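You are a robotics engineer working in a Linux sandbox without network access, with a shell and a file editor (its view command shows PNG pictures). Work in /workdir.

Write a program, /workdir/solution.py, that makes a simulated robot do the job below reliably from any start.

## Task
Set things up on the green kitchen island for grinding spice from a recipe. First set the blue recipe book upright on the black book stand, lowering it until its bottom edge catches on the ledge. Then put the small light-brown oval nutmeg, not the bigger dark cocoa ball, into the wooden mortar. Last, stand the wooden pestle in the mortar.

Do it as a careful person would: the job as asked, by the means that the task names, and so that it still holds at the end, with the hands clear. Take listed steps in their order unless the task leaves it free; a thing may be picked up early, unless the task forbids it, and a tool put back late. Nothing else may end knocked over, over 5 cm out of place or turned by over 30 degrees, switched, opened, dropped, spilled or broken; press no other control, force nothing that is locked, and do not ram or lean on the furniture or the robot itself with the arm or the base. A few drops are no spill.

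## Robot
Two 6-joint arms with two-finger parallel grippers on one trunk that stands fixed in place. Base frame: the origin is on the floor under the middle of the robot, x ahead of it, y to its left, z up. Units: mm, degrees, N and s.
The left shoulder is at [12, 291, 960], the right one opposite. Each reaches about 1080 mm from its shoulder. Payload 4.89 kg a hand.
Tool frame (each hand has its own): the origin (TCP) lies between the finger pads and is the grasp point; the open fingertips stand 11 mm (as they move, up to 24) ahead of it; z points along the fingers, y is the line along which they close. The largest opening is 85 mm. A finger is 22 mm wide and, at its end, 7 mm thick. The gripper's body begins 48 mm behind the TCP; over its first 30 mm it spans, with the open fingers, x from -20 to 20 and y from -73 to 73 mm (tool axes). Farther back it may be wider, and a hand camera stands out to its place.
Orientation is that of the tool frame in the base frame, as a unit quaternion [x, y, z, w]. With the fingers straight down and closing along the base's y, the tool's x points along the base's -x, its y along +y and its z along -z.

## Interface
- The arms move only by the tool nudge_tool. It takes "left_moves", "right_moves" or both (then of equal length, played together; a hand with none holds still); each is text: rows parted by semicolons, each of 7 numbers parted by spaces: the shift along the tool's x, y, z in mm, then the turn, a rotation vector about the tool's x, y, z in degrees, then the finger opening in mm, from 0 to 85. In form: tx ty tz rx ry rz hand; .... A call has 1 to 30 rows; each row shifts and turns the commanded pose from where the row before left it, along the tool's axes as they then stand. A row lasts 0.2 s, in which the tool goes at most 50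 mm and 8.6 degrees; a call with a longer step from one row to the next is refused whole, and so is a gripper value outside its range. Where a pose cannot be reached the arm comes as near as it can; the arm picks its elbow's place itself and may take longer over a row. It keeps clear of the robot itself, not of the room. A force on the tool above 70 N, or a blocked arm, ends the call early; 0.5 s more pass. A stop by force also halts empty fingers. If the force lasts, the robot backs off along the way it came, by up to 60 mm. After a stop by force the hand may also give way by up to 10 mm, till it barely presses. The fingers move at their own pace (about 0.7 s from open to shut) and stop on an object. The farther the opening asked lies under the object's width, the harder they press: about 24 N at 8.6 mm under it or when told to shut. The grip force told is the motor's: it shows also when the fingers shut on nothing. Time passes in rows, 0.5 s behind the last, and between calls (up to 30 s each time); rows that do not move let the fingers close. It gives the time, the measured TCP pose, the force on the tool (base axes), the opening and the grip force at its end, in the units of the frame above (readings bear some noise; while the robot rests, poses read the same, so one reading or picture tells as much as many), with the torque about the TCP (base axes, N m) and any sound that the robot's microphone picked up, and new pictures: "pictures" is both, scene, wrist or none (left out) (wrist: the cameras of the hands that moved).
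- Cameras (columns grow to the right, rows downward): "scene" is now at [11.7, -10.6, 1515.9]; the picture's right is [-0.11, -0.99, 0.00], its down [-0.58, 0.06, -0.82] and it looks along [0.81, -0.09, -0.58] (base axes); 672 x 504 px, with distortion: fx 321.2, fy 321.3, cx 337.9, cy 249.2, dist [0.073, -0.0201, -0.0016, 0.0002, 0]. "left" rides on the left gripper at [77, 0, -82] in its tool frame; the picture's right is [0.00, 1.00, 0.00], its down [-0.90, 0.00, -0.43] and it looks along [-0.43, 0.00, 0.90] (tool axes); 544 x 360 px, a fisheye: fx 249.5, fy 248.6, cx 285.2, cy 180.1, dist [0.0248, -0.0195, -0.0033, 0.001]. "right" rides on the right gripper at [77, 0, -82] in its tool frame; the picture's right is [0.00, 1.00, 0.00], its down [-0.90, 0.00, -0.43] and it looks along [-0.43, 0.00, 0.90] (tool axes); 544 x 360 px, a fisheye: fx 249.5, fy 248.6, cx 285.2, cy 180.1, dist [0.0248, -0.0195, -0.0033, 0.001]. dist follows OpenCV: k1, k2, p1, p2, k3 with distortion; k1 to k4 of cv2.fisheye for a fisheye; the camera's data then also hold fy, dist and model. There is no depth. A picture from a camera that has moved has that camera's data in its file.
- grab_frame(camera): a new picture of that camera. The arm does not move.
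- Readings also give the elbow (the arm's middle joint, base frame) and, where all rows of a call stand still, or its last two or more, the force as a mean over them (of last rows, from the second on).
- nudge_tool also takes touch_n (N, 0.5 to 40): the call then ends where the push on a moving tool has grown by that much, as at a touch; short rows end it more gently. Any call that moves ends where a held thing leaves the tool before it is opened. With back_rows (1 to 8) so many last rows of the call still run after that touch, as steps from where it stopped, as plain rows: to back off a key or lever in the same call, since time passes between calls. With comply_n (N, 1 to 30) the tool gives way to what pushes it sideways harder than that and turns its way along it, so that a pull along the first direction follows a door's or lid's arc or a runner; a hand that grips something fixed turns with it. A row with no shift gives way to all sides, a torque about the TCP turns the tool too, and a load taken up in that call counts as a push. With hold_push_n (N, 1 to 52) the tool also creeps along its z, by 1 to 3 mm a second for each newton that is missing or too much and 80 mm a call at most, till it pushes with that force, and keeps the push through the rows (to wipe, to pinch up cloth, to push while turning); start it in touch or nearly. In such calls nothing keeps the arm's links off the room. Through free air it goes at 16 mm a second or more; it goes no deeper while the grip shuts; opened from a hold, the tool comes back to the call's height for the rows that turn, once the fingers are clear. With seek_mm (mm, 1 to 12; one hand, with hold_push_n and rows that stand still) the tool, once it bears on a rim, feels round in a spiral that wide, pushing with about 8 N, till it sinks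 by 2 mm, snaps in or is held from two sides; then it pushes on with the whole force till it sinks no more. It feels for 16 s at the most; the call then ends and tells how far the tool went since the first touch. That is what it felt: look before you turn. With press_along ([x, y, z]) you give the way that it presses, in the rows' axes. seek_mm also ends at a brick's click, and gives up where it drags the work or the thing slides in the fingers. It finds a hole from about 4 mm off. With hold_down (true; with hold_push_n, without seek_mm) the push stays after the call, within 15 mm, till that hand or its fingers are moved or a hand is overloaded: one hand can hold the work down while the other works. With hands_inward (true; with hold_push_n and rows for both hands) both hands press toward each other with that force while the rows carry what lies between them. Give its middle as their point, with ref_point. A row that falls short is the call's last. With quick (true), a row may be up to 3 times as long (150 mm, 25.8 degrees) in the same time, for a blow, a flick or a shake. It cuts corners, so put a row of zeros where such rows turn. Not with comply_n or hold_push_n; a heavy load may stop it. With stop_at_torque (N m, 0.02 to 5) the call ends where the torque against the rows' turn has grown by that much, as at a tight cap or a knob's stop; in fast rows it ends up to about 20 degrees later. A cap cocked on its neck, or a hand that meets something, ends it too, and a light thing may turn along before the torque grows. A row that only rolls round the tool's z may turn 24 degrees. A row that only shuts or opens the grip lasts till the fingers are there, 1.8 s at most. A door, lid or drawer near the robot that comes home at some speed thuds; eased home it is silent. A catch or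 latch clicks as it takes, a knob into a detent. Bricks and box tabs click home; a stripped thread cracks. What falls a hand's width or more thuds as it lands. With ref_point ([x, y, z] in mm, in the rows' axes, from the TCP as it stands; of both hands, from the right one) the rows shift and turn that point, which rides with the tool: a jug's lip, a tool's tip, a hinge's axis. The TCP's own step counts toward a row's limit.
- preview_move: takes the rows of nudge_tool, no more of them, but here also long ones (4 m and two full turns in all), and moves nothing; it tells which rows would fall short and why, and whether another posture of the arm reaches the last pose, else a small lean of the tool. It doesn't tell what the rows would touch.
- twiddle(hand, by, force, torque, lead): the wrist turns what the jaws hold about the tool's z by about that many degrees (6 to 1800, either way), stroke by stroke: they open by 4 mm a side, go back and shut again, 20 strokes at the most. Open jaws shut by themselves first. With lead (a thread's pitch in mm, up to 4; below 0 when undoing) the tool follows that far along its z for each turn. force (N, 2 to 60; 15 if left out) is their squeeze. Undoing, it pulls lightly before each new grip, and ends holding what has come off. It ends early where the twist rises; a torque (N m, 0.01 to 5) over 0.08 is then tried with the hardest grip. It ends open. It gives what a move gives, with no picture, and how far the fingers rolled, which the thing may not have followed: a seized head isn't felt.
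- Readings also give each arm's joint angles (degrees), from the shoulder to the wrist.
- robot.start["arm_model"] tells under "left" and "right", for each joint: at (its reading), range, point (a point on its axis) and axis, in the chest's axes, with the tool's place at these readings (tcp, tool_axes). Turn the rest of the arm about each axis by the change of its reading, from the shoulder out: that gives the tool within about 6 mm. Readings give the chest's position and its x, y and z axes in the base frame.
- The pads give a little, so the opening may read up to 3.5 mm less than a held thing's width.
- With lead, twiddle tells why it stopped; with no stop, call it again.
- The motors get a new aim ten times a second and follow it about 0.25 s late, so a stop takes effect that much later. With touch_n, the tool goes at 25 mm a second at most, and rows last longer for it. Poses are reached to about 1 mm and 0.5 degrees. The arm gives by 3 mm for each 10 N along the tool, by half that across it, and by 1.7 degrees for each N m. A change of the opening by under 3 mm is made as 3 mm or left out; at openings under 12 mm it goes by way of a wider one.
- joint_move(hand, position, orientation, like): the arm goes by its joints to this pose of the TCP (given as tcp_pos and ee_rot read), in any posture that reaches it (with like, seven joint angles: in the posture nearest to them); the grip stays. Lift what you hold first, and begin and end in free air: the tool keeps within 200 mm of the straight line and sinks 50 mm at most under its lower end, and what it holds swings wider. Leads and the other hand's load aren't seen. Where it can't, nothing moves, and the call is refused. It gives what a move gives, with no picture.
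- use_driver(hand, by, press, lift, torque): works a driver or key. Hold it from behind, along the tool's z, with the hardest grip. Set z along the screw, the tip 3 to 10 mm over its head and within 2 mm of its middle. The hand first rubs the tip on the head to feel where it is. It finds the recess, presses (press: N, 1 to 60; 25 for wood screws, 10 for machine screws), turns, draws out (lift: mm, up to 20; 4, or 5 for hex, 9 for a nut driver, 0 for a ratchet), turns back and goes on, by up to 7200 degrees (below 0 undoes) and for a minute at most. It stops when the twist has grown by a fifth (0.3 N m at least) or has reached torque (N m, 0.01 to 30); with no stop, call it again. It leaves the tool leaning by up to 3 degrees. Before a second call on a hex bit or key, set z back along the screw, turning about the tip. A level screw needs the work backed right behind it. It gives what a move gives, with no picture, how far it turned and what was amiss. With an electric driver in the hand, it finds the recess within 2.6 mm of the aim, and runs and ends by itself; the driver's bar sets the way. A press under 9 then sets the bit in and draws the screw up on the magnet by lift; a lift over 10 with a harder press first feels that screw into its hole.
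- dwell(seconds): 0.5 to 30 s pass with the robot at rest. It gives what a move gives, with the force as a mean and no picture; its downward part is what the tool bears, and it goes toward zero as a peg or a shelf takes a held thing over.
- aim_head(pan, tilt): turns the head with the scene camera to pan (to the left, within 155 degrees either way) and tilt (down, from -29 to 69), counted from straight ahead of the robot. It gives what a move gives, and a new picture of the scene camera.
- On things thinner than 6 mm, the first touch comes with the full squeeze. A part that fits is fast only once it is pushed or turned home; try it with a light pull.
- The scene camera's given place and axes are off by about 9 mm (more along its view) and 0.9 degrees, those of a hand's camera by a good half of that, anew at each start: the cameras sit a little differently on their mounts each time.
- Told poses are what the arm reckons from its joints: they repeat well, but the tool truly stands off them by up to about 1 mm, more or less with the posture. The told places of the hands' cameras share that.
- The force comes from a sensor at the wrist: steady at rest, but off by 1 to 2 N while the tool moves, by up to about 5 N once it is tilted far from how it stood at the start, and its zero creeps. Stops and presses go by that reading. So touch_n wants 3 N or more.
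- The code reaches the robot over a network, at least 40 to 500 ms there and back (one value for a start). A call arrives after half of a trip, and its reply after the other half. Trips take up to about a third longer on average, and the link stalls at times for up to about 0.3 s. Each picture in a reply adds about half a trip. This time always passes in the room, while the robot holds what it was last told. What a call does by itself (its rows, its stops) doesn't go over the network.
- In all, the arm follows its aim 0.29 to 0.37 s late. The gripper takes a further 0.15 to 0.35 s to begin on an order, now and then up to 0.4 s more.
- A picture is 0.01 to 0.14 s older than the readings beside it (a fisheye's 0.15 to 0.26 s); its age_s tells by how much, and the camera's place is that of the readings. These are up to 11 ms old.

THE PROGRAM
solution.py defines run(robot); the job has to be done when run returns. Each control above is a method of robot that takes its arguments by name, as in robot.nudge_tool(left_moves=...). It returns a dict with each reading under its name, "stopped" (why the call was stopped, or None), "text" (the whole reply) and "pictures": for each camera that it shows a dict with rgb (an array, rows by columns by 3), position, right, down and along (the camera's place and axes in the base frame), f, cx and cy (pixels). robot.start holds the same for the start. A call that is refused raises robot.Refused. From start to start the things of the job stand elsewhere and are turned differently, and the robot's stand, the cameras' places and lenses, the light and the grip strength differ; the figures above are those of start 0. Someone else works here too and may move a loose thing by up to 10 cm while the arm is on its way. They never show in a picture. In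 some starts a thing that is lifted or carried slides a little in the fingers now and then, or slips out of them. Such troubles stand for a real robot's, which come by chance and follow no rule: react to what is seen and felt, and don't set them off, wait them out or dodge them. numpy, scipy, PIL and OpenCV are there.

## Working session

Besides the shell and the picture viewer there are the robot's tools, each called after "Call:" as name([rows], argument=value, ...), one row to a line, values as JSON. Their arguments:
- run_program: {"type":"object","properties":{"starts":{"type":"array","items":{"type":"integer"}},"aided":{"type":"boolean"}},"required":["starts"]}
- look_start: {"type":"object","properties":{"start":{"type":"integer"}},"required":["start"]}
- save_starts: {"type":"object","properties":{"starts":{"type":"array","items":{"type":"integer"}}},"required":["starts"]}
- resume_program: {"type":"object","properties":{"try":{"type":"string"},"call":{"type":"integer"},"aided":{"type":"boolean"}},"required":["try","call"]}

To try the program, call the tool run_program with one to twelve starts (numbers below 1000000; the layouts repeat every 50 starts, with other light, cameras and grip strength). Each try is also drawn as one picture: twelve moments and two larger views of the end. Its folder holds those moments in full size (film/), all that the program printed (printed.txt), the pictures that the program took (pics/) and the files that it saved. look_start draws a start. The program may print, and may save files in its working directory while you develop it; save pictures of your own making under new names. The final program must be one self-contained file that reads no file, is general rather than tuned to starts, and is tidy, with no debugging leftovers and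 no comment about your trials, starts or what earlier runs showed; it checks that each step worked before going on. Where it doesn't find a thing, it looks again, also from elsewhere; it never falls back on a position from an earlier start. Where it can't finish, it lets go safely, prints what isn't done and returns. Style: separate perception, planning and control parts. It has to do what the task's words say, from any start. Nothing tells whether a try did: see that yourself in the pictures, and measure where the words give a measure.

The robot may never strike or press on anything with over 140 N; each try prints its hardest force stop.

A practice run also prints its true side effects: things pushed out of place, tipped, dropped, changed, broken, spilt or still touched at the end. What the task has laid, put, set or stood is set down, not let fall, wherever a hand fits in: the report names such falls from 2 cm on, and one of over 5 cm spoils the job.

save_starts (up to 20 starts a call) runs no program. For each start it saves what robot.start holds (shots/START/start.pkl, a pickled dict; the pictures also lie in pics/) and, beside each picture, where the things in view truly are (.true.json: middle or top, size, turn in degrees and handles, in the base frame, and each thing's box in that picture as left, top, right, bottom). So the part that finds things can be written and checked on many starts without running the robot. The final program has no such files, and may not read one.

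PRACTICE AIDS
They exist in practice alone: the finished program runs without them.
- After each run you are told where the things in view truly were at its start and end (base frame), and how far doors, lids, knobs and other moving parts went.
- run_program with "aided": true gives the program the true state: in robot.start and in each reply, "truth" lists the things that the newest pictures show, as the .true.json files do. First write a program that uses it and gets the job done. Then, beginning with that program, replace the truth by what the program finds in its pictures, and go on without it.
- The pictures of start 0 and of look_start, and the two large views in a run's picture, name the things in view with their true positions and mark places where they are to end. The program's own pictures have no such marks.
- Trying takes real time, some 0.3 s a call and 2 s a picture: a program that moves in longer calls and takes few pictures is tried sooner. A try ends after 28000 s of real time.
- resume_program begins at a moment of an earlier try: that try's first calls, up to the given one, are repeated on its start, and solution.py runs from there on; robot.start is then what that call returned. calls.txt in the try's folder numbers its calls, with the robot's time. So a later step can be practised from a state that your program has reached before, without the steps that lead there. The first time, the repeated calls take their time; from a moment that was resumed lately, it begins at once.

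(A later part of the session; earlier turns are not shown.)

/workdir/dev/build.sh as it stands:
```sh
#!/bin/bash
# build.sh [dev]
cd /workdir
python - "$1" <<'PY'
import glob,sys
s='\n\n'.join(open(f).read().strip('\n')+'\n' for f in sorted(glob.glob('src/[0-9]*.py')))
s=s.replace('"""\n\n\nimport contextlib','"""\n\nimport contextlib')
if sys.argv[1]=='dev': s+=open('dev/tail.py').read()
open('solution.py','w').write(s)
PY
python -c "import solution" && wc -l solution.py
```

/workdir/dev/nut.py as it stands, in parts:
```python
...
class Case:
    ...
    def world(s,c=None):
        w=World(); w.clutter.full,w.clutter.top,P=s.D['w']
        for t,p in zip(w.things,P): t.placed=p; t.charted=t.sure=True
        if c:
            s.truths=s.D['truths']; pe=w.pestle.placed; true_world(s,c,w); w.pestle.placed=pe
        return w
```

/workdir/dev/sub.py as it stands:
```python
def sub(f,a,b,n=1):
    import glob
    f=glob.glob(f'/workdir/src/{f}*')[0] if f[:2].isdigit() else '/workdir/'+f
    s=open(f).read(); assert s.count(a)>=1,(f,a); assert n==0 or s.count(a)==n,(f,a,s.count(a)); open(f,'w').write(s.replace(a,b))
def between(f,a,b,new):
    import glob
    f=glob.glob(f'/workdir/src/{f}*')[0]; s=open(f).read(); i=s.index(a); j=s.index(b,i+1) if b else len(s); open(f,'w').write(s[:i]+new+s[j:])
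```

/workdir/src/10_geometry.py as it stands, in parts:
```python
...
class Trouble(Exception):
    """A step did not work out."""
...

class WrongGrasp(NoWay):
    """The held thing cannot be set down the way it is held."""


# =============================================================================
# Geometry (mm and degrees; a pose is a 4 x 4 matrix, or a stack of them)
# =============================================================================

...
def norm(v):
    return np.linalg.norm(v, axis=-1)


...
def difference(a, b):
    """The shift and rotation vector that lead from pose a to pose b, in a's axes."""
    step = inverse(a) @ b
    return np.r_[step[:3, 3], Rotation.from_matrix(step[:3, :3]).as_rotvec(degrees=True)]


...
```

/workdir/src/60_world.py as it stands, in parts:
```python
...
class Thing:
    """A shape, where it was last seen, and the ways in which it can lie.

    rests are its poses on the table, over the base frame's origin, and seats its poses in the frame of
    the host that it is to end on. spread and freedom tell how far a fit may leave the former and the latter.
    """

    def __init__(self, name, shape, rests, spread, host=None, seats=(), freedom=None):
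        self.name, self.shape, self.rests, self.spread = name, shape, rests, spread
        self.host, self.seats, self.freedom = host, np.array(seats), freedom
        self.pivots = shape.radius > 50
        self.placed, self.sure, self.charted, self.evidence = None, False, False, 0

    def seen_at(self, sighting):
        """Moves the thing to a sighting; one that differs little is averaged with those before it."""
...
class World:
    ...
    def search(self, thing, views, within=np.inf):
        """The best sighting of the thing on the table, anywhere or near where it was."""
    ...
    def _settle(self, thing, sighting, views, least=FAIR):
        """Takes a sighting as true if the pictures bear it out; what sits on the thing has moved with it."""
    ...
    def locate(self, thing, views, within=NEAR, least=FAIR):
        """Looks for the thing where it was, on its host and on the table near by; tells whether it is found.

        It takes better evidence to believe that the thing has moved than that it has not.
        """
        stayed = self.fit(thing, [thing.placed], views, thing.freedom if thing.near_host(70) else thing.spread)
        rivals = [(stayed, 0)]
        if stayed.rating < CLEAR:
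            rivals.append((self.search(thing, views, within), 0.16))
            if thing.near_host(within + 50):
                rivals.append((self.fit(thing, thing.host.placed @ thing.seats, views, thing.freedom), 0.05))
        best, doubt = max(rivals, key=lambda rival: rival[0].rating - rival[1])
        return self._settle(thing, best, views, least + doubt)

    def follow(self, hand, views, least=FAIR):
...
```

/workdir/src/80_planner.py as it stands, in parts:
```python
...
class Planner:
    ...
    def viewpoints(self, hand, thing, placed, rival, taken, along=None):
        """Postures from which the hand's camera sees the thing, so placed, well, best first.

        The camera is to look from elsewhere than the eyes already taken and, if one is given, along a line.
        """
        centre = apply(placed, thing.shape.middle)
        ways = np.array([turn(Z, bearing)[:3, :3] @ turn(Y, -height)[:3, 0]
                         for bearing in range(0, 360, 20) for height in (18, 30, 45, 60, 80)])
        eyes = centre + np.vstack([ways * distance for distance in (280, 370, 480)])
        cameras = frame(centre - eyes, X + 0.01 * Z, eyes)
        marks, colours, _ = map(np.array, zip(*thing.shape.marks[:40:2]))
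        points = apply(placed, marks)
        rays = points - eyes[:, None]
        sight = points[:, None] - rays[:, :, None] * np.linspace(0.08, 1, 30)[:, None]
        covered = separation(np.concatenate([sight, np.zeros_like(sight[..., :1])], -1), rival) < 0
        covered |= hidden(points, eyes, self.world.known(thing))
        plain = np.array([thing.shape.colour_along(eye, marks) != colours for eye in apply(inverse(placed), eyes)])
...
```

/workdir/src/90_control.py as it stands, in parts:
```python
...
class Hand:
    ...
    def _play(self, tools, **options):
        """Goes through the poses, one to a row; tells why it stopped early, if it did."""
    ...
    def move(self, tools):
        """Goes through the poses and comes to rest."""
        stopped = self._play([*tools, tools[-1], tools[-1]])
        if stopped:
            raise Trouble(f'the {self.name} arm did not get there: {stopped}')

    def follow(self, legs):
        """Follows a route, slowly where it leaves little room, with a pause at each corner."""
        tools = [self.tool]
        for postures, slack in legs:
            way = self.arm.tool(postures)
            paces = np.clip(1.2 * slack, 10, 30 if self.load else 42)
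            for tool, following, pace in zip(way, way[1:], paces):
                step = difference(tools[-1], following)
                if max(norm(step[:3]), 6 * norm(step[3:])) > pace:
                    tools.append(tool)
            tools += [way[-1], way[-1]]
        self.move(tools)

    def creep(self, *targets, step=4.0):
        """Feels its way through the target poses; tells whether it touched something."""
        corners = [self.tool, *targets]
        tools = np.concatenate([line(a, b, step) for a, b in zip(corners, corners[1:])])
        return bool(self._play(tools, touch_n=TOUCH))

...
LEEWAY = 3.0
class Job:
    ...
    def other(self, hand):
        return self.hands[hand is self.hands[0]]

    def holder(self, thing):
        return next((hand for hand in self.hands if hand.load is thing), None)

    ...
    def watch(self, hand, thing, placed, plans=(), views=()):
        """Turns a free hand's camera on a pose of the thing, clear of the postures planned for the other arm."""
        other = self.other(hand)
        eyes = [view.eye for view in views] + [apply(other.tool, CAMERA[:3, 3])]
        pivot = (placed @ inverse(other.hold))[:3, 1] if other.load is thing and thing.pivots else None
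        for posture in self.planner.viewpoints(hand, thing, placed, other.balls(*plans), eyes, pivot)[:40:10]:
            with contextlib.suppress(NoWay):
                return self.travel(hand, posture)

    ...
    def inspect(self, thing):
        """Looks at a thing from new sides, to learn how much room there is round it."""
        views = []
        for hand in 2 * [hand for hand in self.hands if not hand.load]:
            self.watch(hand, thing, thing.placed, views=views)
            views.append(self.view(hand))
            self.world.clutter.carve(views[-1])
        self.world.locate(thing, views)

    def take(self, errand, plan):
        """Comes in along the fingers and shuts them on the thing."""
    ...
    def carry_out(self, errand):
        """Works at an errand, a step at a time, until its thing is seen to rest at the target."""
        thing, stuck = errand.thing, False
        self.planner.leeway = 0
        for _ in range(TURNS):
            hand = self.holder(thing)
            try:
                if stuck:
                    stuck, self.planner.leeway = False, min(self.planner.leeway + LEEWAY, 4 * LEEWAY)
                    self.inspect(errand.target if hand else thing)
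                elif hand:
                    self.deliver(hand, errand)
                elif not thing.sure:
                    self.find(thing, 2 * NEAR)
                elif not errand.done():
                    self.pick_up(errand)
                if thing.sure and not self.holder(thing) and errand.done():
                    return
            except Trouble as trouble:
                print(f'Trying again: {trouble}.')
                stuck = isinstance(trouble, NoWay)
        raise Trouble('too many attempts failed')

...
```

```bash
cd /workdir/dev; sed -n '1,200p' ../runs/019_start55/log.txt | awk '$1+0>=27' | cut -c1-170 | head -90
```

```text
 27    69     r 1 [ 400 -450 1351] g26.0/26.0 0.0N F[0.0, -0.3, 0.0] 
 28    73     r 19 [ 715 -403 1185] g26.0/26.0 0.0N F[-0.2, -0.3, 0.7] 
 29    80     l 26 [ 549 -250 1187] g85.0/85.2 0.0N F[0.4, 0.6, 0.3] 
 31    80   locate recipe book v2 True [0.70/200] err[ 1  0 -1] true[ 638 -340 1048] yaw-90.0 tilt12 up29
 32    85     r 23T [ 684 -340 1129] g26.0/26.0 0.0N F[0.4, -0.4, 0.4] 
 33    86     r 1 [ 684 -340 1129] g0.00/16.0 26.7N F[-1.0, -0.7, 1.7] 
 34    89     r 7 [ 678 -341 1154] g0.00/16.0 26.6N F[0.2, -0.4, -3.3] 
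 34    89 SET_DOWN recipe book
 34    89   goal at[  0 -10 120] up18
 35    94     l 26 [ 399  450 1348] g85.0/85.2 0.0N F[0.1, -0.7, 0.2] 
 36   103     r 30 [ 601 -194 1346] g0.00/16.0 26.1N F[-0.2, -0.1, -3.2] 
 37   108 !! book stand moved [770.0, 17.0, 1041.0] 161.0 -> [773.0, 19.0, 1041.0] 162.0
 37   108     r 24 [ 749 -106 1330] g0.00/16.0 26.6N F[-13.5, -13.5, 49.4] 
 37   108 PRINT Trying again: the right arm did not get there: it fell short.
 37   108 SET_DOWN recipe book
 37   108   goal at[  0 -10 120] up18
 38   109 !! book stand moved [773.0, 19.0, 1041.0] 162.0 -> [791.0, 36.0, 1041.0] 172.0
 38   109     r 6 [ 751 -105 1328] g0.00/16.0 26.8N F[1.3, -0.1, -0.9] stopped in row 3 (right hand): the force on the tool passed its limit at 76 N (the readings are fro
 38   109 PRINT Trying again: the right arm did not get there: stopped in row 3 (right hand): the force on the tool passed its limit at 76 N (the readings are from after 
 38   109 SET_DOWN recipe book
 38   109   goal at[  0 -10 120] up18
 39   111     r 6 [ 764 -103 1296] g0.00/16.0 27.2N F[0.5, 0.1, -1.7] 
 40   117     l 19 [ 743  167 1227] g85.0/85.2 0.0N F[-0.5, 0.7, -2.0] 
 42   117   locate book stand v2 False [0.16/59 s0.39/68] err[  -3 -107    0] true[ 791   36 1041] yaw172.0 tilt0 up0
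 43   123     l 18 [ 643  -14 1148] g85.0/85.2 0.0N F[0.3, 1.3, 1.3] 
 44   123   locate book stand v3 False [0.09/250 s0.56/190] err[  -3 -107    0] true[ 791   36 1041] yaw172.0 tilt0 up0
 45   133     l 30 [ 816   79 1155] g85.0/85.2 0.0N F[-0.4, -0.2, -2.4] 
 46   134     l 3 [ 817   80 1153] g85.0/85.2 0.1N F[-0.2, 0.0, -2.6] 
 47   134   locate book stand v4 True [0.06/356 s0.67/309] err[-2 -2  0] true[ 791   36 1041] yaw172.0 tilt0 up0
 47   134   follow True [0.31/286 0.72/278] [ -3.3  -0.3 -10.5   0.1  -7.4  -0. ] err[-1 -1  2] true[ 774  -80 1214] yaw175.0 tilt8
 47   134   goal at[  0 -22 122] up12
 48   141     l 26 [ 399  450 1349] g85.0/85.2 0.0N F[0.7, -0.2, 0.1] 
 49   147     r 24 [ 793   32 1176] g0.00/16.0 26.7N F[0.6, -0.1, -2.0] 
 51   147   locate book stand v2 True [0.67/67] err[-2 -2  0] true[ 791   36 1041] yaw172.0 tilt0 up0
 51   147   follow True [0.56/50 0.57/47 0.58/48] [ 0.1 -0.  -0.2  0.1  0.1 -0. ] err[-1 -1  1] true[ 792   50 1093] yaw172.0 tilt6
 51   147   goal at[  0 -22 122] up12
 52   150     r 7T [ 794   36 1158] g0.00/16.0 27.2N F[0.4, 0.1, -1.9] 
 53   152     r 14T [ 794   38 1150] g0.00/16.0 26.9N F[0.0, 0.1, -1.2] stopped in row 7 (right hand): the force on the tool changed by as much as was asked; the commande
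 55   152   locate book stand v2 True [0.65/68] err[-1 -2  0] true[ 791   36 1041] yaw172.0 tilt0 up0
 55   152   follow True [0.57/48 0.52/57 0.53/57] [ 0.1  0.1 -0.1  0.1  0.2  0. ] err[-1 -1  2] true[ 793   57 1066] yaw172.0 tilt6
 56   155     r 1 [ 794   38 1150] g25.0/25.6 0.1N F[0.5, -0.3, 1.1] 
 57   159     r 18T [ 737   30 1219] g25.0/25.6 0.1N F[1.3, 0.0, 0.4] 
 59   159   locate recipe book v2 True [0.37/130 s0.82/207 0.83/207] err[-2  1  1] true[ 788   31 1060] yaw172.0 tilt6 up25
 59   159 STALE nutmeg [41. 81.]
 59   159 STALE mortar [-45.  65.]
 59   159 PICK_UP nutmeg
 59   159   grasp left cost16 gap46 at[16  0  0] z[-1.  0.  0.] phi-90 s1
 60   164     l 1 [ 399  450 1349] g46.0/46.4 0.1N F[0.4, -0.5, -0.1] 
 61   168     l 16 [ 622  183 1057] g46.0/46.4 0.0N F[-0.3, 0.3, -0.2] 
 62   175     r 30 [ 638   45 1133] g25.0/25.6 0.2N F[0.8, 0.3, 0.1] 
 63   178     r 11 [ 599   56 1091] g25.0/25.6 0.1N F[1.2, 0.1, 0.3] 
 65   178   locate nutmeg v2 True [0.00/84 s0.73/69] err[ 0 -2  0] true[582 102 950] yaw-62.0 tilt0 up90 pep-13/6.7
 65   178 PICK_UP nutmeg
 65   178   grasp left cost14 gap46 at[16  0  0] z[-1.  0.  0.] phi-90 s-1
 66   187     r 27 [ 398 -449 1349] g25.0/25.6 0.2N F[0.4, 0.1, -0.5] 
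 67   189     l 7 [ 582   99 1056] g46.0/46.4 0.1N F[0.4, -0.2, -0.1] 
 68   194     r 15 [ 330 -141 1117] g25.0/25.6 0.1N F[0.7, 0.4, 1.4] 
 70   194   locate nutmeg v2 True [0.69/74] err[ 0 -2  0] true[582 102 950] yaw-62.0 tilt0 up90 pep-13/5.4
 71   199     l 23T [582  99 966] g46.0/46.4 0.1N F[-0.1, -0.5, -0.5] 
 72   200     l 1 [582  99 966] g24.0/24.4 0.0N F[0.1, -0.3, -0.4] 
 73   202     l 1 [582  99 966] g20.5/20.4 0.5N F[0.0, -0.4, -0.3] 
 74   203     l 1 [582  99 966] g17.5/20.0 6.9N F[-0.1, -0.5, 0.0] 
 75   205     l 7 [577 102 991] g17.5/20.0 6.9N F[0.5, -0.6, -0.5] 
 75   205 SET_DOWN nutmeg
 75   205   goal at[-21   0  51] up102
 76   209     l 16 [ 697  240 1084] g17.5/20.0 7.2N F[-0.4, -0.6, -0.1] 
 77   217     r 30 [ 753   30 1236] g25.0/25.6 0.1N F[0.1, -0.1, 0.3] 
 79   217   locate mortar v2 True [0.12/145 s0.70/145] err[ 1 -2  0] true[811 269 993] yaw5.0 tilt0 up0 pep-13/4.3
 79   217   goal at[-21   0  51] up96
 80   221     l 8 [ 802  268 1106] g17.5/20.0 7.3N F[-0.2, -0.1, -0.8] 
 82   221   locate mortar v2 True [0.79/117] err[ 1 -2  0] true[811 269 993] yaw5.0 tilt0 up0 pep11/27.0
 82   221   goal at[-18 -10  51] up102
 83   224     l 11 [ 814  269 1104] g17.5/20.0 6.5N F[0.1, -0.2, -1.0] 
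 85   224   locate mortar v2 True [0.80/112] err[ 1 -1  0] true[811 269 993] yaw5.0 tilt0 up0 pep4/36.0
 85   224   goal at[-18 -10  51] up102
 86   230     l 23T [ 799  261 1023] g17.5/20.0 6.2N F[0.1, -0.8, -0.9] 
 87   232     l 9T [ 796  259 1006] g17.5/20.0 5.8N F[-0.9, -0.4, -1.1] 
 89   232   locate mortar v2 True [0.74/109] err[ 1 -2  0] true[811 269 993] yaw5.0 tilt0 up0 pep4/28.8
 90   234     l 1 [ 796  259 1006] g33.0/33.2 0.0N F[-1.1, -0.4, -0.7] 
 91   238     l 19T [ 812  268 1094] g33.0/33.2 0.1N F[-0.1, -0.7, -1.1] 
 93   238   locate nutmeg v2 True [0.59/57 s0.00/4 0.56/50] err[ 2 -1  1] true[784 257 990] yaw19.0 tilt3 up102 pep1/51.5
 93   238 STALE pestle [-92. -13.]
 93   238 STALE mortar [-52.  45.]
 93   238 PICK_UP pestle
 93   238   grasp left cost11 gap50 at[ 5  0 23] z[-0.71  0.   -0.71] phi-45 s-1
 94   242     l 1 [ 812  268 1094] g50.0/50.0 0.0N F[-0.1, -0.7, -1.2] 
 95   249     l 30 [ 632  407 1028] g50.0/50.0 0.0N F[-0.3, 0.4, 1.7] 
 96   250     l 1 [ 631  408 1028] g50.0/50.0 0.1N F[0.1, 0.3, 1.5] 
 97   257     r 30 [ 661  146 1143] g25.0/25.6 0.0N F[0.9, -0.2, 0.6] 
 98   263     r 25 [ 552  206 1075] g25.0/25.6 0.0N F[0.9, 0.6, 1.5] 
```

```bash
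cd /workdir/dev; grep -h -B7 -A6 "!!" ../runs/019_start88/log.txt | cut -c1-170 | head -60; echo; grep -n "STALE\|!!\|PRINT" ../runs/019_start64/log.txt | cut -c1-170
```

```text
 34    88   goal at[  0 -10 120] up18
 35    96     r 28 [ 664  -63 1258] g0.00/16.1 26.5N F[1.0, -0.2, -4.5] 
 36   102     l 22 [ 477  -48 1213] g85.0/85.1 0.1N F[-1.4, 2.4, -0.5] 
 38   102   locate book stand v2 False [0.16/121 s0.53/143] err[-11 -98   0] true[ 731    0 1041] yaw-118.0 tilt0 up0
 39   111     l 28 [ 711   67 1135] g85.0/85.1 0.0N F[0.0, 0.5, 0.7] 
 40   111   locate book stand v3 False [0.10/232 s0.52/223] err[-11 -98   0] true[ 731    0 1041] yaw-118.0 tilt0 up0
 41   120     l 30 [ 774   34 1170] g85.0/85.1 0.2N F[0.4, -0.3, 0.4] 
 42   123 !! book stand moved [731.0, 0.0, 1041.0] -118.0 -> [807.0, -6.0, 1041.0] -119.0
 42   123     l 9 [ 765   31 1172] g85.0/85.1 0.0N F[0.7, -0.6, 0.4] 
 43   123   locate book stand v4 False [0.08/327 s0.38/324] err[-87 -92   0] true[ 807   -6 1041] yaw-119.0 tilt0 up0
 44   131     l 19 [ 640  151 1134] g85.0/85.1 0.1N F[-0.2, 1.1, 0.0] 
 45   131   locate book stand v5 False [0.07/445 s0.30/492] err[-87 -92   0] true[ 807   -6 1041] yaw-119.0 tilt0 up0
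 46   141     l 20 [ 473  -59 1160] g85.0/85.1 0.1N F[-1.9, 2.8, -1.1] 
 47   141   locate book stand v5 True [0.06/500 s0.48/430] err[2 1 0] true[ 807   -6 1041] yaw-119.0 tilt0 up0

23: 26    55 STALE book stand [-50.  -2.]
54: 52   141 STALE nutmeg [ 47. -18.]
55: 52   141 STALE mortar [71. 69.]
65: 59   163 !! wooden mortar moved [704.0, 132.0, 993.0] -22.0 -> [710.0, 145.0, 993.0] -27.0
76: 67   182 PRINT Trying again: the right arm did not get there: it fell short.
92: 82   217 STALE pestle [-55.   7.]
93: 82   217 STALE mortar [48. 43.]
```

```bash
cd /workdir/runs; grep -h "  locate " 01[6789]_*/log.txt | python -c "
import sys,re
rows=[]
for l in sys.stdin:
    m=re.search(r'locate (.*) v(\d+) (\w+) \[(.*?)\] (err\[.*?\])?',l)
    r=m[4].split()
    if len(r)<2: continue
    a=float(r[0].split('/')[0]); n=int(r[0].split('/')[1]); s=r[1][1:].split('/')
    if a<0.4: rows.append((m[1],float(s[0]),int(s[1]),a,n,m[2],m[3],r[2:],m[5]))
for x in sorted(rows):
    if 0.28<x[1]<0.62 and not (x[7] and float(x[7][0].split('/')[0])>x[1]-.11): print(*x)
"
```

```text
book stand 0.3 89 0.29 56 2 False [] err[0 0 0]
book stand 0.3 492 0.07 445 5 False [] err[-87 -92   0]
book stand 0.31 25 0.39 26 2 False [] err[1 0 0]
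book stand 0.33 240 0.11 300 3 False [] err[ 88 -38   0]
book stand 0.37 143 0.36 143 2 False [] err[ 1 -2  0]
book stand 0.38 113 0.14 150 2 False [] err[ 88 -38   0]
book stand 0.38 324 0.08 327 4 False [] err[-87 -92   0]
book stand 0.39 68 0.16 59 2 False [] err[  -3 -107    0]
book stand 0.4 100 0.39 100 2 False [] err[-2 -2  0]
book stand 0.41 345 0.1 377 4 False [] err[ 88 -38   0]
book stand 0.42 436 0.1 466 5 False [] err[ 88 -38   0]
book stand 0.43 108 0.39 109 2 False [] err[1 0 0]
book stand 0.46 556 0.09 547 5 True [] err[-1  1  0]
book stand 0.48 87 0.18 97 2 False [] err[-57 -14   0]
book stand 0.48 430 0.06 500 5 True [] err[2 1 0]
book stand 0.51 173 0.18 163 2 False [] err[-51  -1   0]
book stand 0.51 288 0.07 293 3 False [] err[78 29  0]
book stand 0.52 223 0.1 232 3 False [] err[-11 -98   0]
book stand 0.53 143 0.16 121 2 False [] err[-11 -98   0]
book stand 0.55 147 0.08 172 2 False [] err[78 29  0]
book stand 0.56 190 0.09 250 3 False [] err[  -3 -107    0]
book stand 0.56 276 0.22 266 3 True [] err[2 1 0]
book stand 0.57 185 0.14 214 3 True [] err[-1  0  0]
book stand 0.59 110 0.09 70 2 True [] err[0 0 0]
book stand 0.59 184 0.06 153 2 True [] err[5 1 0]
book stand 0.61 149 0.14 156 2 True [] err[ 3 -1  0]
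book stand 0.61 404 0.08 404 4 True [] err[-2 -1  0]
mortar 0.3 244 0.29 244 4 False [] err[0 1 0]
mortar 0.32 11 0.3 10 2 False [] err[0 1 0]
mortar 0.37 171 0.13 156 2 False [] err[  4 -71   0]
mortar 0.37 324 0.36 325 5 True [] err[-1  0  0]
mortar 0.4 31 0.39 32 2 False [] err[0 2 0]
mortar 0.48 352 0.09 366 4 False [] err[  4 -71   0]
mortar 0.5 118 0.04 114 2 False [] err[-77  19   0]
mortar 0.51 267 0.05 273 3 False [] err[-81  18   0]
mortar 0.52 156 0.05 159 2 False [] err[-81  18   0]
mortar 0.53 243 0.09 242 3 False [] err[  4 -71   0]
mortar 0.55 128 0.1 146 2 False [] err[-33 -67   0]
mortar 0.55 430 0.08 444 5 True [] err[0 0 0]
mortar 0.56 382 0.06 392 4 True [] err[ 0 -1  0]
mortar 0.57 128 0.25 124 2 True [] err[ 1 -3  0]
mortar 0.58 216 0.04 216 3 True [] err[ 1 -1  0]
nutmeg 0.45 25 0.38 80 3 False ['0.32/71'] err[4 3 1]
nutmeg 0.53 90 0.25 71 2 False ['0.36/68'] err[2 0 1]
nutmeg 0.59 41 0.12 72 2 True [] err[0 2 0]
pestle 0.3 145 0.13 147 2 False [] err[-72  11   0]
pestle 0.36 153 0.2 154 2 False [] err[-69   9   0]
pestle 0.48 241 0.05 241 4 False ['0.22/66'] err[-25 -50   0]
pestle 0.49 99 0.15 121 2 False ['0.20/47'] err[-92  -9  -1]
pestle 0.49 226 0.26 228 3 False [] err[-69   9   0]
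pestle 0.5 123 0.11 144 2 False ['0.27/47'] err[-90   4   0]
pestle 0.5 373 0.26 378 5 True [] err[ 0 -1 -1]
pestle 0.51 124 0.26 129 2 False [] err[-71  10  -1]
pestle 0.51 297 0.23 302 4 False [] err[-69   9   0]
pestle 0.54 133 0.08 128 2 False ['0.41/24'] err[-25 -50   0]
pestle 0.54 138 0.22 140 2 False [] err[-54   8   0]
pestle 0.54 203 0.06 203 3 False ['0.28/53'] err[-25 -50   0]
pestle 0.56 224 0.18 221 3 False [] err[-72  11   0]
pestle 0.56 308 0.07 313 5 True ['0.16/125'] err[ 2 -1  0]
pestle 0.57 174 0.17 193 3 True ['0.20/47'] err[ 1 -1 -1]
pestle 0.59 131 0.04 126 2 True [] err[ 3  2 -1]
pestle 0.6 152 0.13 150 2 True [] err[ 3  2 -1]
pestle 0.61 278 0.18 291 4 True [] err[ 0 -2 -1]
```

```bash
cd /workdir/dev; python - <<'E'
from sub import *
sub('10','''class WrongGrasp(NoWay):''','''class Blocked(Trouble):
    """The arm met something that was not in its plan."""


class WrongGrasp(NoWay):''')
sub('10','''class Blocked(Trouble):
    """The arm met something that was not in its plan."""


class WrongGrasp(NoWay):
    """The held thing cannot be set down the way it is held."""
''','''class WrongGrasp(NoWay):
    """The held thing cannot be set down the way it is held."""


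class Blocked(Trouble):
    """The arm met something that was not in its plan."""
''')
sub('60','''    the host that it is to end on. spread and freedom tell how far a fit may leave the former and the latter.
''','''    the host that it is to end on. spread and freedom tell how far a fit may leave the former and the latter.
    A large thing can pivot in the fingers, and is not easily mistaken; it is astray while it is seen to be gone.
''')
sub('60','''        self.pivots = shape.radius > 50
        self.placed, self.sure, self.charted, self.evidence = None, False, False, 0
''','''        self.large = shape.radius > 50
        self.placed, self.evidence = None, 0
        self.sure = self.charted = self.astray = False
''')
sub('60','''        return self._settle(thing, best, views, least + doubt)
''','''        found = self._settle(thing, best, views, least + doubt * (0.4 if thing.large else 1))
        thing.astray = thing.large and not found and stayed.support < 0.3 and stayed.seen > 50
        return found
''')
sub('90','thing.pivots','thing.large',0)
sub('80','''for distance in (280, 370, 480)])''','''for distance in ((480, 540) if thing.astray else (280, 370, 480))])''')
sub('90','''            raise Trouble(f'the {self.name} arm did not get there: {stopped}')''','''            raise Blocked(f'the {self.name} arm did not get there: {stopped}')''')
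sub('90','''        """Follows a route, slowly where it leaves little room, with a pause at each corner."""''','''        """Follows a route, slowly where it leaves little room, with a pause at each corner; if blocked, backs off."""''')
sub('90','''            tools += [way[-1], way[-1]]
        self.move(tools)
''','''            tools += [way[-1], way[-1]]
        try:
            self.move(tools)
        except Blocked:
            reached = np.argmin([norm(difference(self.tool, tool)) for tool in tools])
            self._play(tools[:reached][:-5:-1])
            raise
''')
sub('90','''        """Looks at a thing from new sides, to learn how much room there is round it."""''','''        """Looks at a thing from new sides, to learn where its neighbours are and how much room there is."""''')
sub('90','''        self.world.locate(thing, views)

    def take''','''        for other in self.world.things:
            if norm(other.centre - thing.centre) < 300 and not self.holder(other):
                self.world.locate(other, views)

    def take''')
sub('90','''                if stuck:
                    stuck, self.planner.leeway = False, min(self.planner.leeway + LEEWAY, 4 * LEEWAY)
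''','''                if stuck:
                    stuck = False
''')
sub('90','''                stuck = isinstance(trouble, NoWay)
''','''                stuck = isinstance(trouble, (NoWay, Blocked))
                if isinstance(trouble, NoWay):
                    self.planner.leeway = min(self.planner.leeway + LEEWAY, 4 * LEEWAY)
''')
E
grep -n "pivots" ../src/*.py *.py | head; sed -n '95,200p' ../runs/019_start55/log.txt | awk '$1+0>=98' | cut -c1-150 | head -50
```

```text
 98   263     r 25 [ 552  206 1075] g25.0/25.6 0.0N F[0.9, 0.6, 1.5] 
100   263   locate pestle v2 True [0.22/104 s0.71/95 0.24/31] err[-2 -2 -1] true[809 413 961] yaw-180.0 tilt9 up90 pep1/41.2
100   263 PICK_UP pestle
100   263 PRINT Trying again: no hand can take the pestle where it lies.
101   272     r 30 [ 681  311 1183] g25.0/25.6 0.1N F[0.5, 0.5, -0.1] 
102   273     r 4 [ 679  310 1185] g25.0/25.6 0.0N F[0.5, 0.1, 0.1] 
104   277     l 13 [ 638  596 1082] g50.0/50.0 0.0N F[-0.3, 0.8, 0.0] 
106   282     r 16 [ 589  288 1079] g25.0/25.6 0.1N F[0.7, 0.2, 1.6] 
108   285     l 13 [ 768  439 1145] g50.0/50.0 0.0N F[-0.1, 0.0, 0.4] 
109   285   locate pestle v4 True [0.62/259 s0.62/259 0.21/136] err[ 0 -1 -1] true[809 413 961] yaw-180.0 tilt9 up90 pep4/27.8
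109   285 PICK_UP pestle
109   285 PRINT Trying again: no hand can take the pestle where it lies.
110   293     r 13 [ 616  357 1152] g25.0/25.6 0.0N F[0.5, 0.1, 0.5] 
112   295     l 5 [ 777  433 1147] g50.0/50.0 0.1N F[0.0, 0.0, 0.3] 
114   299     r 13 [ 591  288 1080] g25.0/25.6 0.1N F[0.6, 0.6, 1.3] 
116   303     l 16 [ 698  731 1148] g50.0/50.0 0.1N F[0.0, 0.6, -0.7] 
117   303   locate pestle v4 True [0.64/249] err[ 0 -1 -1] true[809 413 961] yaw-180.0 tilt9 up90 pep5/21.0
117   303 PICK_UP pestle
117   303 PRINT Trying again: no hand can take the pestle where it lies.
118   308     r 16 [ 681  311 1185] g25.0/25.6 0.1N F[0.5, 0.1, 0.2] 
120   312     l 12 [ 793  571 1070] g50.0/49.6 0.0N F[-2.9, 3.3, 7.4] 
122   316     r 16 [ 591  289 1079] g25.0/25.6 0.1N F[0.9, 0.3, 1.7] 
124   324     l 30 [ 756  563 1072] g50.0/61.2 13.6N F[-0.6, -4.1, 39.4] 
124   324 PRINT Trying again: the left arm did not get there: it fell short.
124   324 PICK_UP pestle
124   324   grasp left cost62 gap38 at[ 8  1 63] z[-0.7  -0.12 -0.71] phi-45 s1
125   330     l 1 [ 756  563 1072] g38.0/61.2 13.6N F[-0.3, -4.0, 39.8] 
126   332     l 16 [ 690  489 1042] g38.0/68.4 0.0N F[0.6, 0.7, 0.6] stopped in row 9 (left hand): the held thing left the tool; the commanded pose is
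126   332 PRINT Trying again: the left arm did not get there: stopped in row 9 (left hand): the held thing left the tool; the commanded pose is now th
126   332 PICK_UP pestle
126   332   grasp left cost60 gap38 at[ 8  1 63] z[-0.7  -0.12 -0.71] phi-45 s1
127   335     l 8 [ 682  423 1031] g38.0/38.4 0.0N F[-0.2, 0.8, 1.4] 
128   340     r 20 [ 681  311 1185] g25.0/25.6 0.0N F[0.0, 0.4, 0.5] 
130   340   locate pestle v2 True [0.64/139] err[ 0 -1 -1] true[809 413 961] yaw-180.0 tilt9 up90 pep13/14.9
131   344     l 24T [ 711  419 1005] g38.0/38.4 0.0N F[0.3, 0.1, 1.4] stopped in row 13 (left hand): the force on the tool changed by as much as was a
132   346     l 7 [ 683  424 1030] g38.0/38.4 0.1N F[0.2, 0.2, 1.4] 
132   346 PRINT Trying again: the fingers met something on their way to the pestle.
134   346   locate pestle v2 True [0.65/141] err[ 1 -1 -1] true[809 413 961] yaw-180.0 tilt9 up90 pep27/10.2
134   346 PICK_UP pestle
134   346   grasp left cost66 gap38 at[11  2  3] z[-0.98 -0.17  0.  ] phi-90 s1
135   351     l 15 [ 806  429 1060] g38.0/38.4 0.0N F[0.0, -0.2, -0.4] 
136   355     r 16 [ 591  289 1080] g25.0/25.6 0.0N F[0.8, 0.8, 1.3] 
138   355   locate pestle v2 True [0.63/122] err[ 1 -1 -1] true[809 413 961] yaw-180.0 tilt9 up90 pep27/8.2
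139   361     l 24T [807 414 971] g38.0/38.4 0.0N F[-0.3, -0.5, -0.9] 
140   362     l 1 [807 414 971] g0.00/30.0 27.0N F[-0.2, -0.2, -0.3] 
141   364     l 7 [801 414 996] g0.00/30.0 26.7N F[0.2, -1.1, -3.1] 
141   364 SET_DOWN pestle
141   364   goal at[ 19  11 135] up0
142   370     l 26 [ 705  411 1117] g0.00/30.0 26.7N F[-0.2, -0.3, -4.5] 
143   374     r 10 [ 562  196 1285] g25.0/25.6 0.1N F[0.6, 0.4, 1.1] 
```

```bash
cd /workdir; dev/build.sh dev && cat dev/stale.py >> solution.py && python -c "import solution"
```

```text
1867 solution.py
```

Call:
run_program(starts=[55,64,88,52,56,58,62,66,69,76,81,86], aided=true)

```text
start 55: the program ran to its end; ended at 371 s after 136 calls; force stops 0; side effects: none; picture: runs/020_start55/film.png
truly, at the start (base frame, mm): recipe book middle [638.0, -340.0, 1048.0], turned -90.0 degrees; book stand middle [770.0, 17.0, 1041.0], turned 161.0 degrees; nutmeg middle [582.0, 102.0, 950.0], turned -62.0 degrees; wooden mortar middle [811.0, 269.0, 993.0], turned 5.0 degrees; pestle middle [809.0, 413.0, 961.0], turned -180.0 degrees
truly, at the end (base frame, mm): recipe book middle [768.0, 16.0, 1059.0], turned 161.0 degrees; book stand middle [771.0, 17.0, 1041.0], turned 161.0 degrees; nutmeg middle [792.0, 257.0, 989.0], turned 27.0 degrees; wooden mortar middle [811.0, 269.0, 993.0], turned 5.0 degrees; pestle middle [832.0, 272.0, 1075.0], turned -43.0 degrees; soup pot middle [580.0, -340.0, 1020.0], turned 90.0 degrees
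truly, parts that move: left island drawer slides from 0 (shut) to 343 (open) mm: 0 at the start, 0 to 0 on the way, 0 at the end
101 Trying again: no hand can take the pestle where it lies.
t371 calls137 real704 cpu72 mem325

start 64: the program ran to its end; ended at 323 s after 118 calls; force stops 0; side effects: none; picture: runs/020_start64/film.png
truly, at the start (base frame, mm): recipe book middle [588.0, -390.0, 1048.0], turned -90.0 degrees; book stand middle [822.0, -109.0, 1041.0], turned -155.0 degrees; nutmeg middle [502.0, 342.0, 950.0], turned 66.0 degrees; wooden mortar middle [704.0, 132.0, 993.0], turned -22.0 degrees; pestle middle [759.0, 364.0, 961.0], turned -180.0 degrees
truly, at the end (base frame, mm): recipe book middle [823.0, -115.0, 1060.0], turned -154.0 degrees; book stand middle [822.0, -109.0, 1041.0], turned -154.0 degrees; nutmeg middle [686.0, 144.0, 990.0], turned -21.0 degrees; wooden mortar middle [704.0, 132.0, 993.0], turned -22.0 degrees; pestle middle [724.0, 127.0, 1075.0], turned -70.0 degrees; soup pot middle [530.0, -390.0, 1020.0], turned 90.0 degrees; lid middle [710.0, 470.0, 1052.0], turned -100.0 degrees
truly, parts that move: left island drawer slides from 0 (shut) to 343 (open) mm: 0 at the start, 0 to 0 on the way, 0 at the end
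t323 calls119 real631 cpu53 mem400

start 88: the program ran to its end; ended at 430 s after 176 calls; force stops 0; side effects: none; picture: runs/020_start88/film.png
truly, at the start (base frame, mm): recipe book middle [638.0, -340.0, 1048.0], turned -90.0 degrees; book stand middle [731.0, 0.0, 1041.0], turned -118.0 degrees; nutmeg middle [483.0, 212.0, 950.0], turned 107.0 degrees; wooden mortar middle [768.0, 266.0, 993.0], turned 35.0 degrees; pestle middle [809.0, 414.0, 961.0], turned -180.0 degrees
truly, at the end (base frame, mm): recipe book middle [731.0, -3.0, 1059.0], turned -119.0 degrees; book stand middle [731.0, 1.0, 1041.0], turned -119.0 degrees; wooden mortar middle [768.0, 266.0, 993.0], turned 35.0 degrees; pestle middle [788.0, 256.0, 1075.0], turned -28.0 degrees; soup pot middle [580.0, -340.0, 1020.0], turned 90.0 degrees
78 Trying again: no hand can take the pestle where it lies.
110 Trying again: the pestle did not come down on the mortar as it should.
122 Trying again: the pestle did not come down on the mortar as it should.
t430 calls177 real927 cpu98 mem326

start 52: the program ran to its end; ended at 392 s after 134 calls; force stops 0; side effects: none; picture: runs/020_start52/film.png
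truly, at the start (base frame, mm): recipe book middle [638.0, -390.0, 1048.0], turned -90.0 degrees; book stand middle [696.0, -73.0, 1041.0], turned -49.0 degrees; nutmeg middle [510.0, 307.0, 950.0], turned 47.0 degrees; wooden mortar middle [768.0, 196.0, 993.0], turned 57.0 degrees; pestle middle [809.0, 363.0, 961.0], turned -180.0 degrees
truly, at the end (base frame, mm): recipe book middle [692.0, -64.0, 1059.0], turned -49.0 degrees; book stand middle [697.0, -73.0, 1041.0], turned -49.0 degrees; nutmeg middle [758.0, 173.0, 989.0], turned 70.0 degrees; wooden mortar middle [768.0, 195.0, 993.0], turned 58.0 degrees; pestle middle [782.0, 209.0, 1075.0], turned 5.0 degrees; soup pot middle [580.0, -390.0, 1020.0], turned 90.0 degrees
t392 calls135 real793 cpu66 mem368

start 56: the program ran to its end; ended at 316 s after 116 calls; force stops 0; side effects: none; picture: runs/020_start56/film.png
truly, at the start (base frame, mm): recipe book middle [638.0, -340.0, 1048.0], turned -90.0 degrees; book stand middle [762.0, -51.0, 1041.0], turned -30.0 degrees; nutmeg middle [444.0, 134.0, 950.0], turned -101.0 degrees; wooden mortar middle [702.0, 277.0, 993.0], turned 98.0 degrees; pestle middle [809.0, 413.0, 961.0], turned -180.0 degrees
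truly, at the end (base frame, mm): recipe book middle [761.0, -48.0, 1059.0], turned -30.0 degrees; book stand middle [762.0, -51.0, 1041.0], turned -30.0 degrees; nutmeg middle [712.0, 250.0, 989.0], turned -111.0 degrees; wooden mortar middle [701.0, 277.0, 993.0], turned 98.0 degrees; pestle middle [709.0, 298.0, 1075.0], turned 44.0 degrees; soup pot middle [580.0, -340.0, 1020.0], turned 90.0 degrees
truly, parts that move: left island drawer slides from 0 (shut) to 343 (open) mm: 0 at the start, 0 to 0 on the way, 0 at the end
79 Trying again: no hand can take the pestle where it lies.
t316 calls117 real663 cpu68 mem360

start 58: the program ran to its end; ended at 345 s after 119 calls; force stops 0; side effects: none; picture: runs/020_start58/film.png
truly, at the start (base frame, mm): recipe book middle [638.0, -340.0, 1048.0], turned -90.0 degrees; book stand middle [786.0, 18.0, 1041.0], turned 14.0 degrees; nutmeg middle [446.0, 116.0, 950.0], turned -125.0 degrees; wooden mortar middle [756.0, 247.0, 993.0], turned -69.0 degrees; pestle middle [809.0, 414.0, 961.0], turned -180.0 degrees
truly, at the end (base frame, mm): recipe book middle [782.0, 20.0, 1059.0], turned 14.0 degrees; book stand middle [786.0, 18.0, 1041.0], turned 14.0 degrees; nutmeg middle [739.0, 265.0, 989.0], turned 92.0 degrees; wooden mortar middle [756.0, 247.0, 993.0], turned -69.0 degrees; pestle middle [770.0, 231.0, 1075.0], turned -115.0 degrees; soup pot middle [580.0, -340.0, 1020.0], turned 90.0 degrees
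truly, parts that move: left island drawer slides from 0 (shut) to 343 (open) mm: 0 at the start, 0 to 0 on the way, 0 at the end
t345 calls120 real718 cpu70 mem363

start 62: the program ran to its end; ended at 407 s after 133 calls; force stops 0; side effects: none; picture: runs/020_start62/film.png
truly, at the start (base frame, mm): recipe book middle [688.0, -340.0, 1048.0], turned -90.0 degrees; book stand middle [903.0, -6.0, 1041.0], turned -176.0 degrees; nutmeg middle [528.0, 136.0, 950.0], turned -108.0 degrees; wooden mortar middle [841.0, 293.0, 993.0], turned -92.0 degrees; pestle middle [859.0, 413.0, 961.0], turned -180.0 degrees
truly, at the end (base frame, mm): recipe book middle [900.0, -12.0, 1060.0], turned -176.0 degrees; book stand middle [903.0, -7.0, 1041.0], turned -176.0 degrees; nutmeg middle [838.0, 324.0, 989.0], turned -131.0 degrees; wooden mortar middle [841.0, 293.0, 993.0], turned -92.0 degrees; pestle middle [849.0, 272.0, 1075.0], turned -136.0 degrees; soup pot middle [630.0, -340.0, 1020.0], turned 90.0 degrees
truly, parts that move: left island drawer slides from 0 (shut) to 343 (open) mm: 0 at the start, 0 to 0 on the way, 0 at the end
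34 Trying again: there is no free way for the arm.
t407 calls134 real847 cpu88 mem375

start 66: the program ran to its end; ended at 856 s after 321 calls; force stops 0; side effects: none; picture: runs/020_start66/film.png
truly, at the start (base frame, mm): recipe book middle [688.0, -340.0, 1048.0], turned -90.0 degrees; book stand middle [1010.0, -56.0, 1041.0], turned 93.0 degrees; nutmeg middle [499.0, 164.0, 950.0], turned 107.0 degrees; wooden mortar middle [801.0, -4.0, 993.0], turned -143.0 degrees; pestle middle [859.0, 414.0, 961.0], turned -180.0 degrees
truly, at the end (base frame, mm): recipe book middle [1000.0, -24.0, 1060.0], turned 95.0 degrees; book stand middle [1006.0, -54.0, 1041.0], turned 95.0 degrees; nutmeg middle [499.0, 164.0, 950.0], turned 107.0 degrees; wooden mortar middle [801.0, -4.0, 993.0], turned -143.0 degrees; pestle middle [859.0, 414.0, 961.0], turned -180.0 degrees; soup pot middle [630.0, -339.0, 1020.0], turned 90.0 degrees
83 Trying again: there is no free way for the arm.
148 Trying again: the recipe book did not come down on the book stand as it should.
156 Trying again: the recipe book did not come down on the book stand as it should.
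164 Trying again: the recipe book did not come down on the book stand as it should.
172 Trying again: the recipe book did not come down on the book stand as it should.
180 Trying again: the recipe book did not come down on the book stand as it should.
188 Trying again: the recipe book did not come down on the book stand as it should.
196 Trying again: the recipe book did not come down on the book stand as it should.
204 Trying again: the recipe book did not come down on the book stand as it should.
212 Trying again: the recipe book did not come down on the book stand as it should.
220 Trying again: the recipe book did not come down on the book stand as it should.
228 Trying again: the recipe book did not come down on the book stand as it should.
236 Trying again: the recipe book did not come down on the book stand as it should.
244 Trying again: the recipe book did not come down on the book stand as it should.
252 Trying again: the recipe book did not come down on the book stand as it should.
260 Trying again: the recipe book did not come down on the book stand as it should.
268 Trying again: the recipe book did not come down on the book stand as it should.
276 Trying again: the recipe book did not come down on the book stand as it should.
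284 Trying again: the recipe book did not come down on the book stand as it should.
292 Trying again: the recipe book did not come down on the book stand as it should.
300 Trying again: the recipe book did not come down on the book stand as it should.
308 Trying again: the recipe book did not come down on the book stand as it should.
316 Trying again: the recipe book did not come down on the book stand as it should.
316 Giving up: too many attempts failed. Not done: the recipe book on the stand, the nutmeg in the mortar, the pestle in the mortar.
t856 calls322 real1819 cpu252 mem332

start 69: the program ran to its end; ended at 310 s after 118 calls; force stops 0; side effects: none; picture: runs/020_start69/film.png
truly, at the start (base frame, mm): recipe book middle [588.0, -390.0, 1048.0], turned -90.0 degrees; book stand middle [808.0, -90.0, 1041.0], turned -105.0 degrees; nutmeg middle [412.0, 81.0, 950.0], turned -84.0 degrees; wooden mortar middle [661.0, 150.0, 993.0], turned 45.0 degrees; pestle middle [759.0, 364.0, 961.0], turned -180.0 degrees
truly, at the end (base frame, mm): recipe book middle [810.0, -96.0, 1060.0], turned -105.0 degrees; book stand middle [809.0, -90.0, 1041.0], turned -105.0 degrees; nutmeg middle [647.0, 129.0, 990.0], turned -156.0 degrees; wooden mortar middle [661.0, 150.0, 993.0], turned 46.0 degrees; pestle middle [671.0, 169.0, 1075.0], turned 0.0 degrees; soup pot middle [530.0, -390.0, 1020.0], turned 90.0 degrees; lid middle [710.0, 470.0, 1052.0], turned -100.0 degrees
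truly, parts that move: left island drawer slides from 0 (shut) to 343 (open) mm: 0 at the start, 0 to 0 on the way, 0 at the end
104 Trying again: the pestle did not come down on the mortar as it should.
t310 calls119 real619 cpu53 mem413

start 76: the program ran to its end; ended at 358 s after 119 calls; force stops 0; side effects: none; picture: runs/020_start76/film.png
truly, at the start (base frame, mm): recipe book middle [588.0, -340.0, 1048.0], turned -90.0 degrees; book stand middle [741.0, -66.0, 1041.0], turned 180.0 degrees; nutmeg middle [453.0, 68.0, 950.0], turned 151.0 degrees; wooden mortar middle [719.0, 110.0, 993.0], turned 173.0 degrees; pestle middle [759.0, 414.0, 961.0], turned -180.0 degrees
truly, at the end (base frame, mm): recipe book middle [740.0, -71.0, 1060.0], turned 180.0 degrees; book stand middle [741.0, -66.0, 1041.0], turned 180.0 degrees; nutmeg middle [745.0, 112.0, 990.0], turned -154.0 degrees; wooden mortar middle [719.0, 111.0, 993.0], turned 173.0 degrees; pestle middle [698.0, 118.0, 1075.0], turned 122.0 degrees; soup pot middle [530.0, -340.0, 1020.0], turned 90.0 degrees; lid middle [710.0, 520.0, 1052.0], turned -100.0 degrees; cocoa ball middle [520.0, 280.0, 956.0], turned 90.0 degrees
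truly, parts that move: left island drawer slides from 0 (shut) to 343 (open) mm: 0 at the start, 0 to 0 on the way, 0 at the end
t357 calls120 real666 cpu54 mem413

start 81: the program ran to its end; ended at 3271 s after 1119 calls; force stops 0; side effects: recipe book tipped; recipe book was let fall 3 cm into its place; picture: runs/020_start81/film.png
truly, at the start (base frame, mm): recipe book middle [588.0, -290.0, 1048.0], turned -90.0 degrees; book stand middle [821.0, 46.0, 1041.0], turned 171.0 degrees; nutmeg middle [414.0, 46.0, 950.0], turned -68.0 degrees; wooden mortar middle [665.0, 294.0, 993.0], turned -43.0 degrees; pestle middle [759.0, 464.0, 961.0], turned -180.0 degrees; soup pot middle [530.0, -290.0, 1020.0], turned 90.0 degrees
truly, at the end (base frame, mm): recipe book middle [508.0, -285.0, 1034.0], turned -103.0 degrees; book stand middle [821.0, 46.0, 1041.0], turned 171.0 degrees; nutmeg middle [414.0, 46.0, 950.0], turned -68.0 degrees; wooden mortar middle [665.0, 294.0, 993.0], turned -43.0 degrees; pestle middle [759.0, 464.0, 961.0], turned -180.0 degrees; soup pot middle [530.0, -290.0, 1020.0], turned 90.0 degrees; cocoa ball middle [520.0, 330.0, 956.0], turned 90.0 degrees; lid middle [710.0, 570.0, 1052.0], turned -100.0 degrees
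36 Trying again: the recipe book slipped out of the fingers.
81 Trying again: the recipe book is not to be seen.
121 Trying again: the recipe book is not to be seen.
161 Trying again: the recipe book is not to be seen.
201 Trying again: the recipe book is not to be seen.
241 Trying again: the recipe book is not to be seen.
281 Trying again: the recipe book is not to be seen.
320 Trying again: the recipe book is not to be seen.
360 Trying again: the recipe book is not to be seen.
400 Trying again: the recipe book is not to be seen.
440 Trying again: the recipe book is not to be seen.
480 Trying again: the recipe book is not to be seen.
519 Trying again: the recipe book is not to be seen.
559 Trying again: the recipe book is not to be seen.
599 Trying again: the recipe book is not to be seen.
639 Trying again: the recipe book is not to be seen.
679 Trying again: the recipe book is not to be seen.
719 Trying again: the recipe book is not to be seen.
759 Trying again: the recipe book is not to be seen.
799 Trying again: the recipe book is not to be seen.
839 Trying again: the recipe book is not to be seen.
879 Trying again: the recipe book is not to be seen.
919 Trying again: the recipe book is not to be seen.
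958 Trying again: the recipe book is not to be seen.
997 Trying again: the recipe book is not to be seen.
1037 Trying again: the recipe book is not to be seen.
1077 Trying again: the recipe book is not to be seen.
1117 Trying again: the recipe book is not to be seen.
1117 Giving up: too many attempts failed. Not done: the recipe book on the stand, the nutmeg in the mortar, the pestle in the mortar.
t3271 calls1120 real5341 cpu731 mem545

start 86: the program ran to its end; ended at 434 s after 149 calls; force stops 0; side effects: none; picture: runs/020_start86/film.png
truly, at the start (base frame, mm): recipe book middle [688.0, -390.0, 1048.0], turned -90.0 degrees; book stand middle [842.0, -99.0, 1041.0], turned -78.0 degrees; nutmeg middle [647.0, -134.0, 950.0], turned -132.0 degrees; wooden mortar middle [788.0, 167.0, 993.0], turned 108.0 degrees; pestle middle [859.0, 364.0, 961.0], turned -180.0 degrees
truly, at the end (base frame, mm): recipe book middle [688.0, -390.0, 1048.0], turned -90.0 degrees; book stand middle [842.0, -99.0, 1041.0], turned -78.0 degrees; nutmeg middle [647.0, -134.0, 950.0], turned -132.0 degrees; wooden mortar middle [788.0, 167.0, 993.0], turned 108.0 degrees; pestle middle [859.0, 364.0, 961.0], turned -180.0 degrees; soup pot middle [630.0, -390.0, 1020.0], turned 90.0 degrees
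26 Trying again: no hand can take the recipe book where it lies.
41 Trying again: the fingers met something on their way to the recipe book.
49 Trying again: the fingers met something on their way to the recipe book.
57 Trying again: the fingers met something on their way to the recipe book.
65 Trying again: the fingers met something on their way to the recipe book.
73 Trying again: the fingers met something on their way to the recipe book.
81 Trying again: the fingers met something on their way to the recipe book.
89 Trying again: the fingers met something on their way to the recipe book.
97 Trying again: the fingers met something on their way to the recipe book.
105 Trying again: the fingers met something on their way to the recipe book.
113 Trying again: the fingers met something on their way to the recipe book.
121 Trying again: the fingers met something on their way to the recipe book.
129 Trying again: the fingers met something on their way to the recipe book.
137 Trying again: the fingers met something on their way to the recipe book.
145 Trying again: the fingers met something on their way to the recipe book.
147 Giving up: too many attempts failed. Not done: the recipe book on the stand, the nutmeg in the mortar, the pestle in the mortar.
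t434 calls150 real781 cpu125 mem326
```

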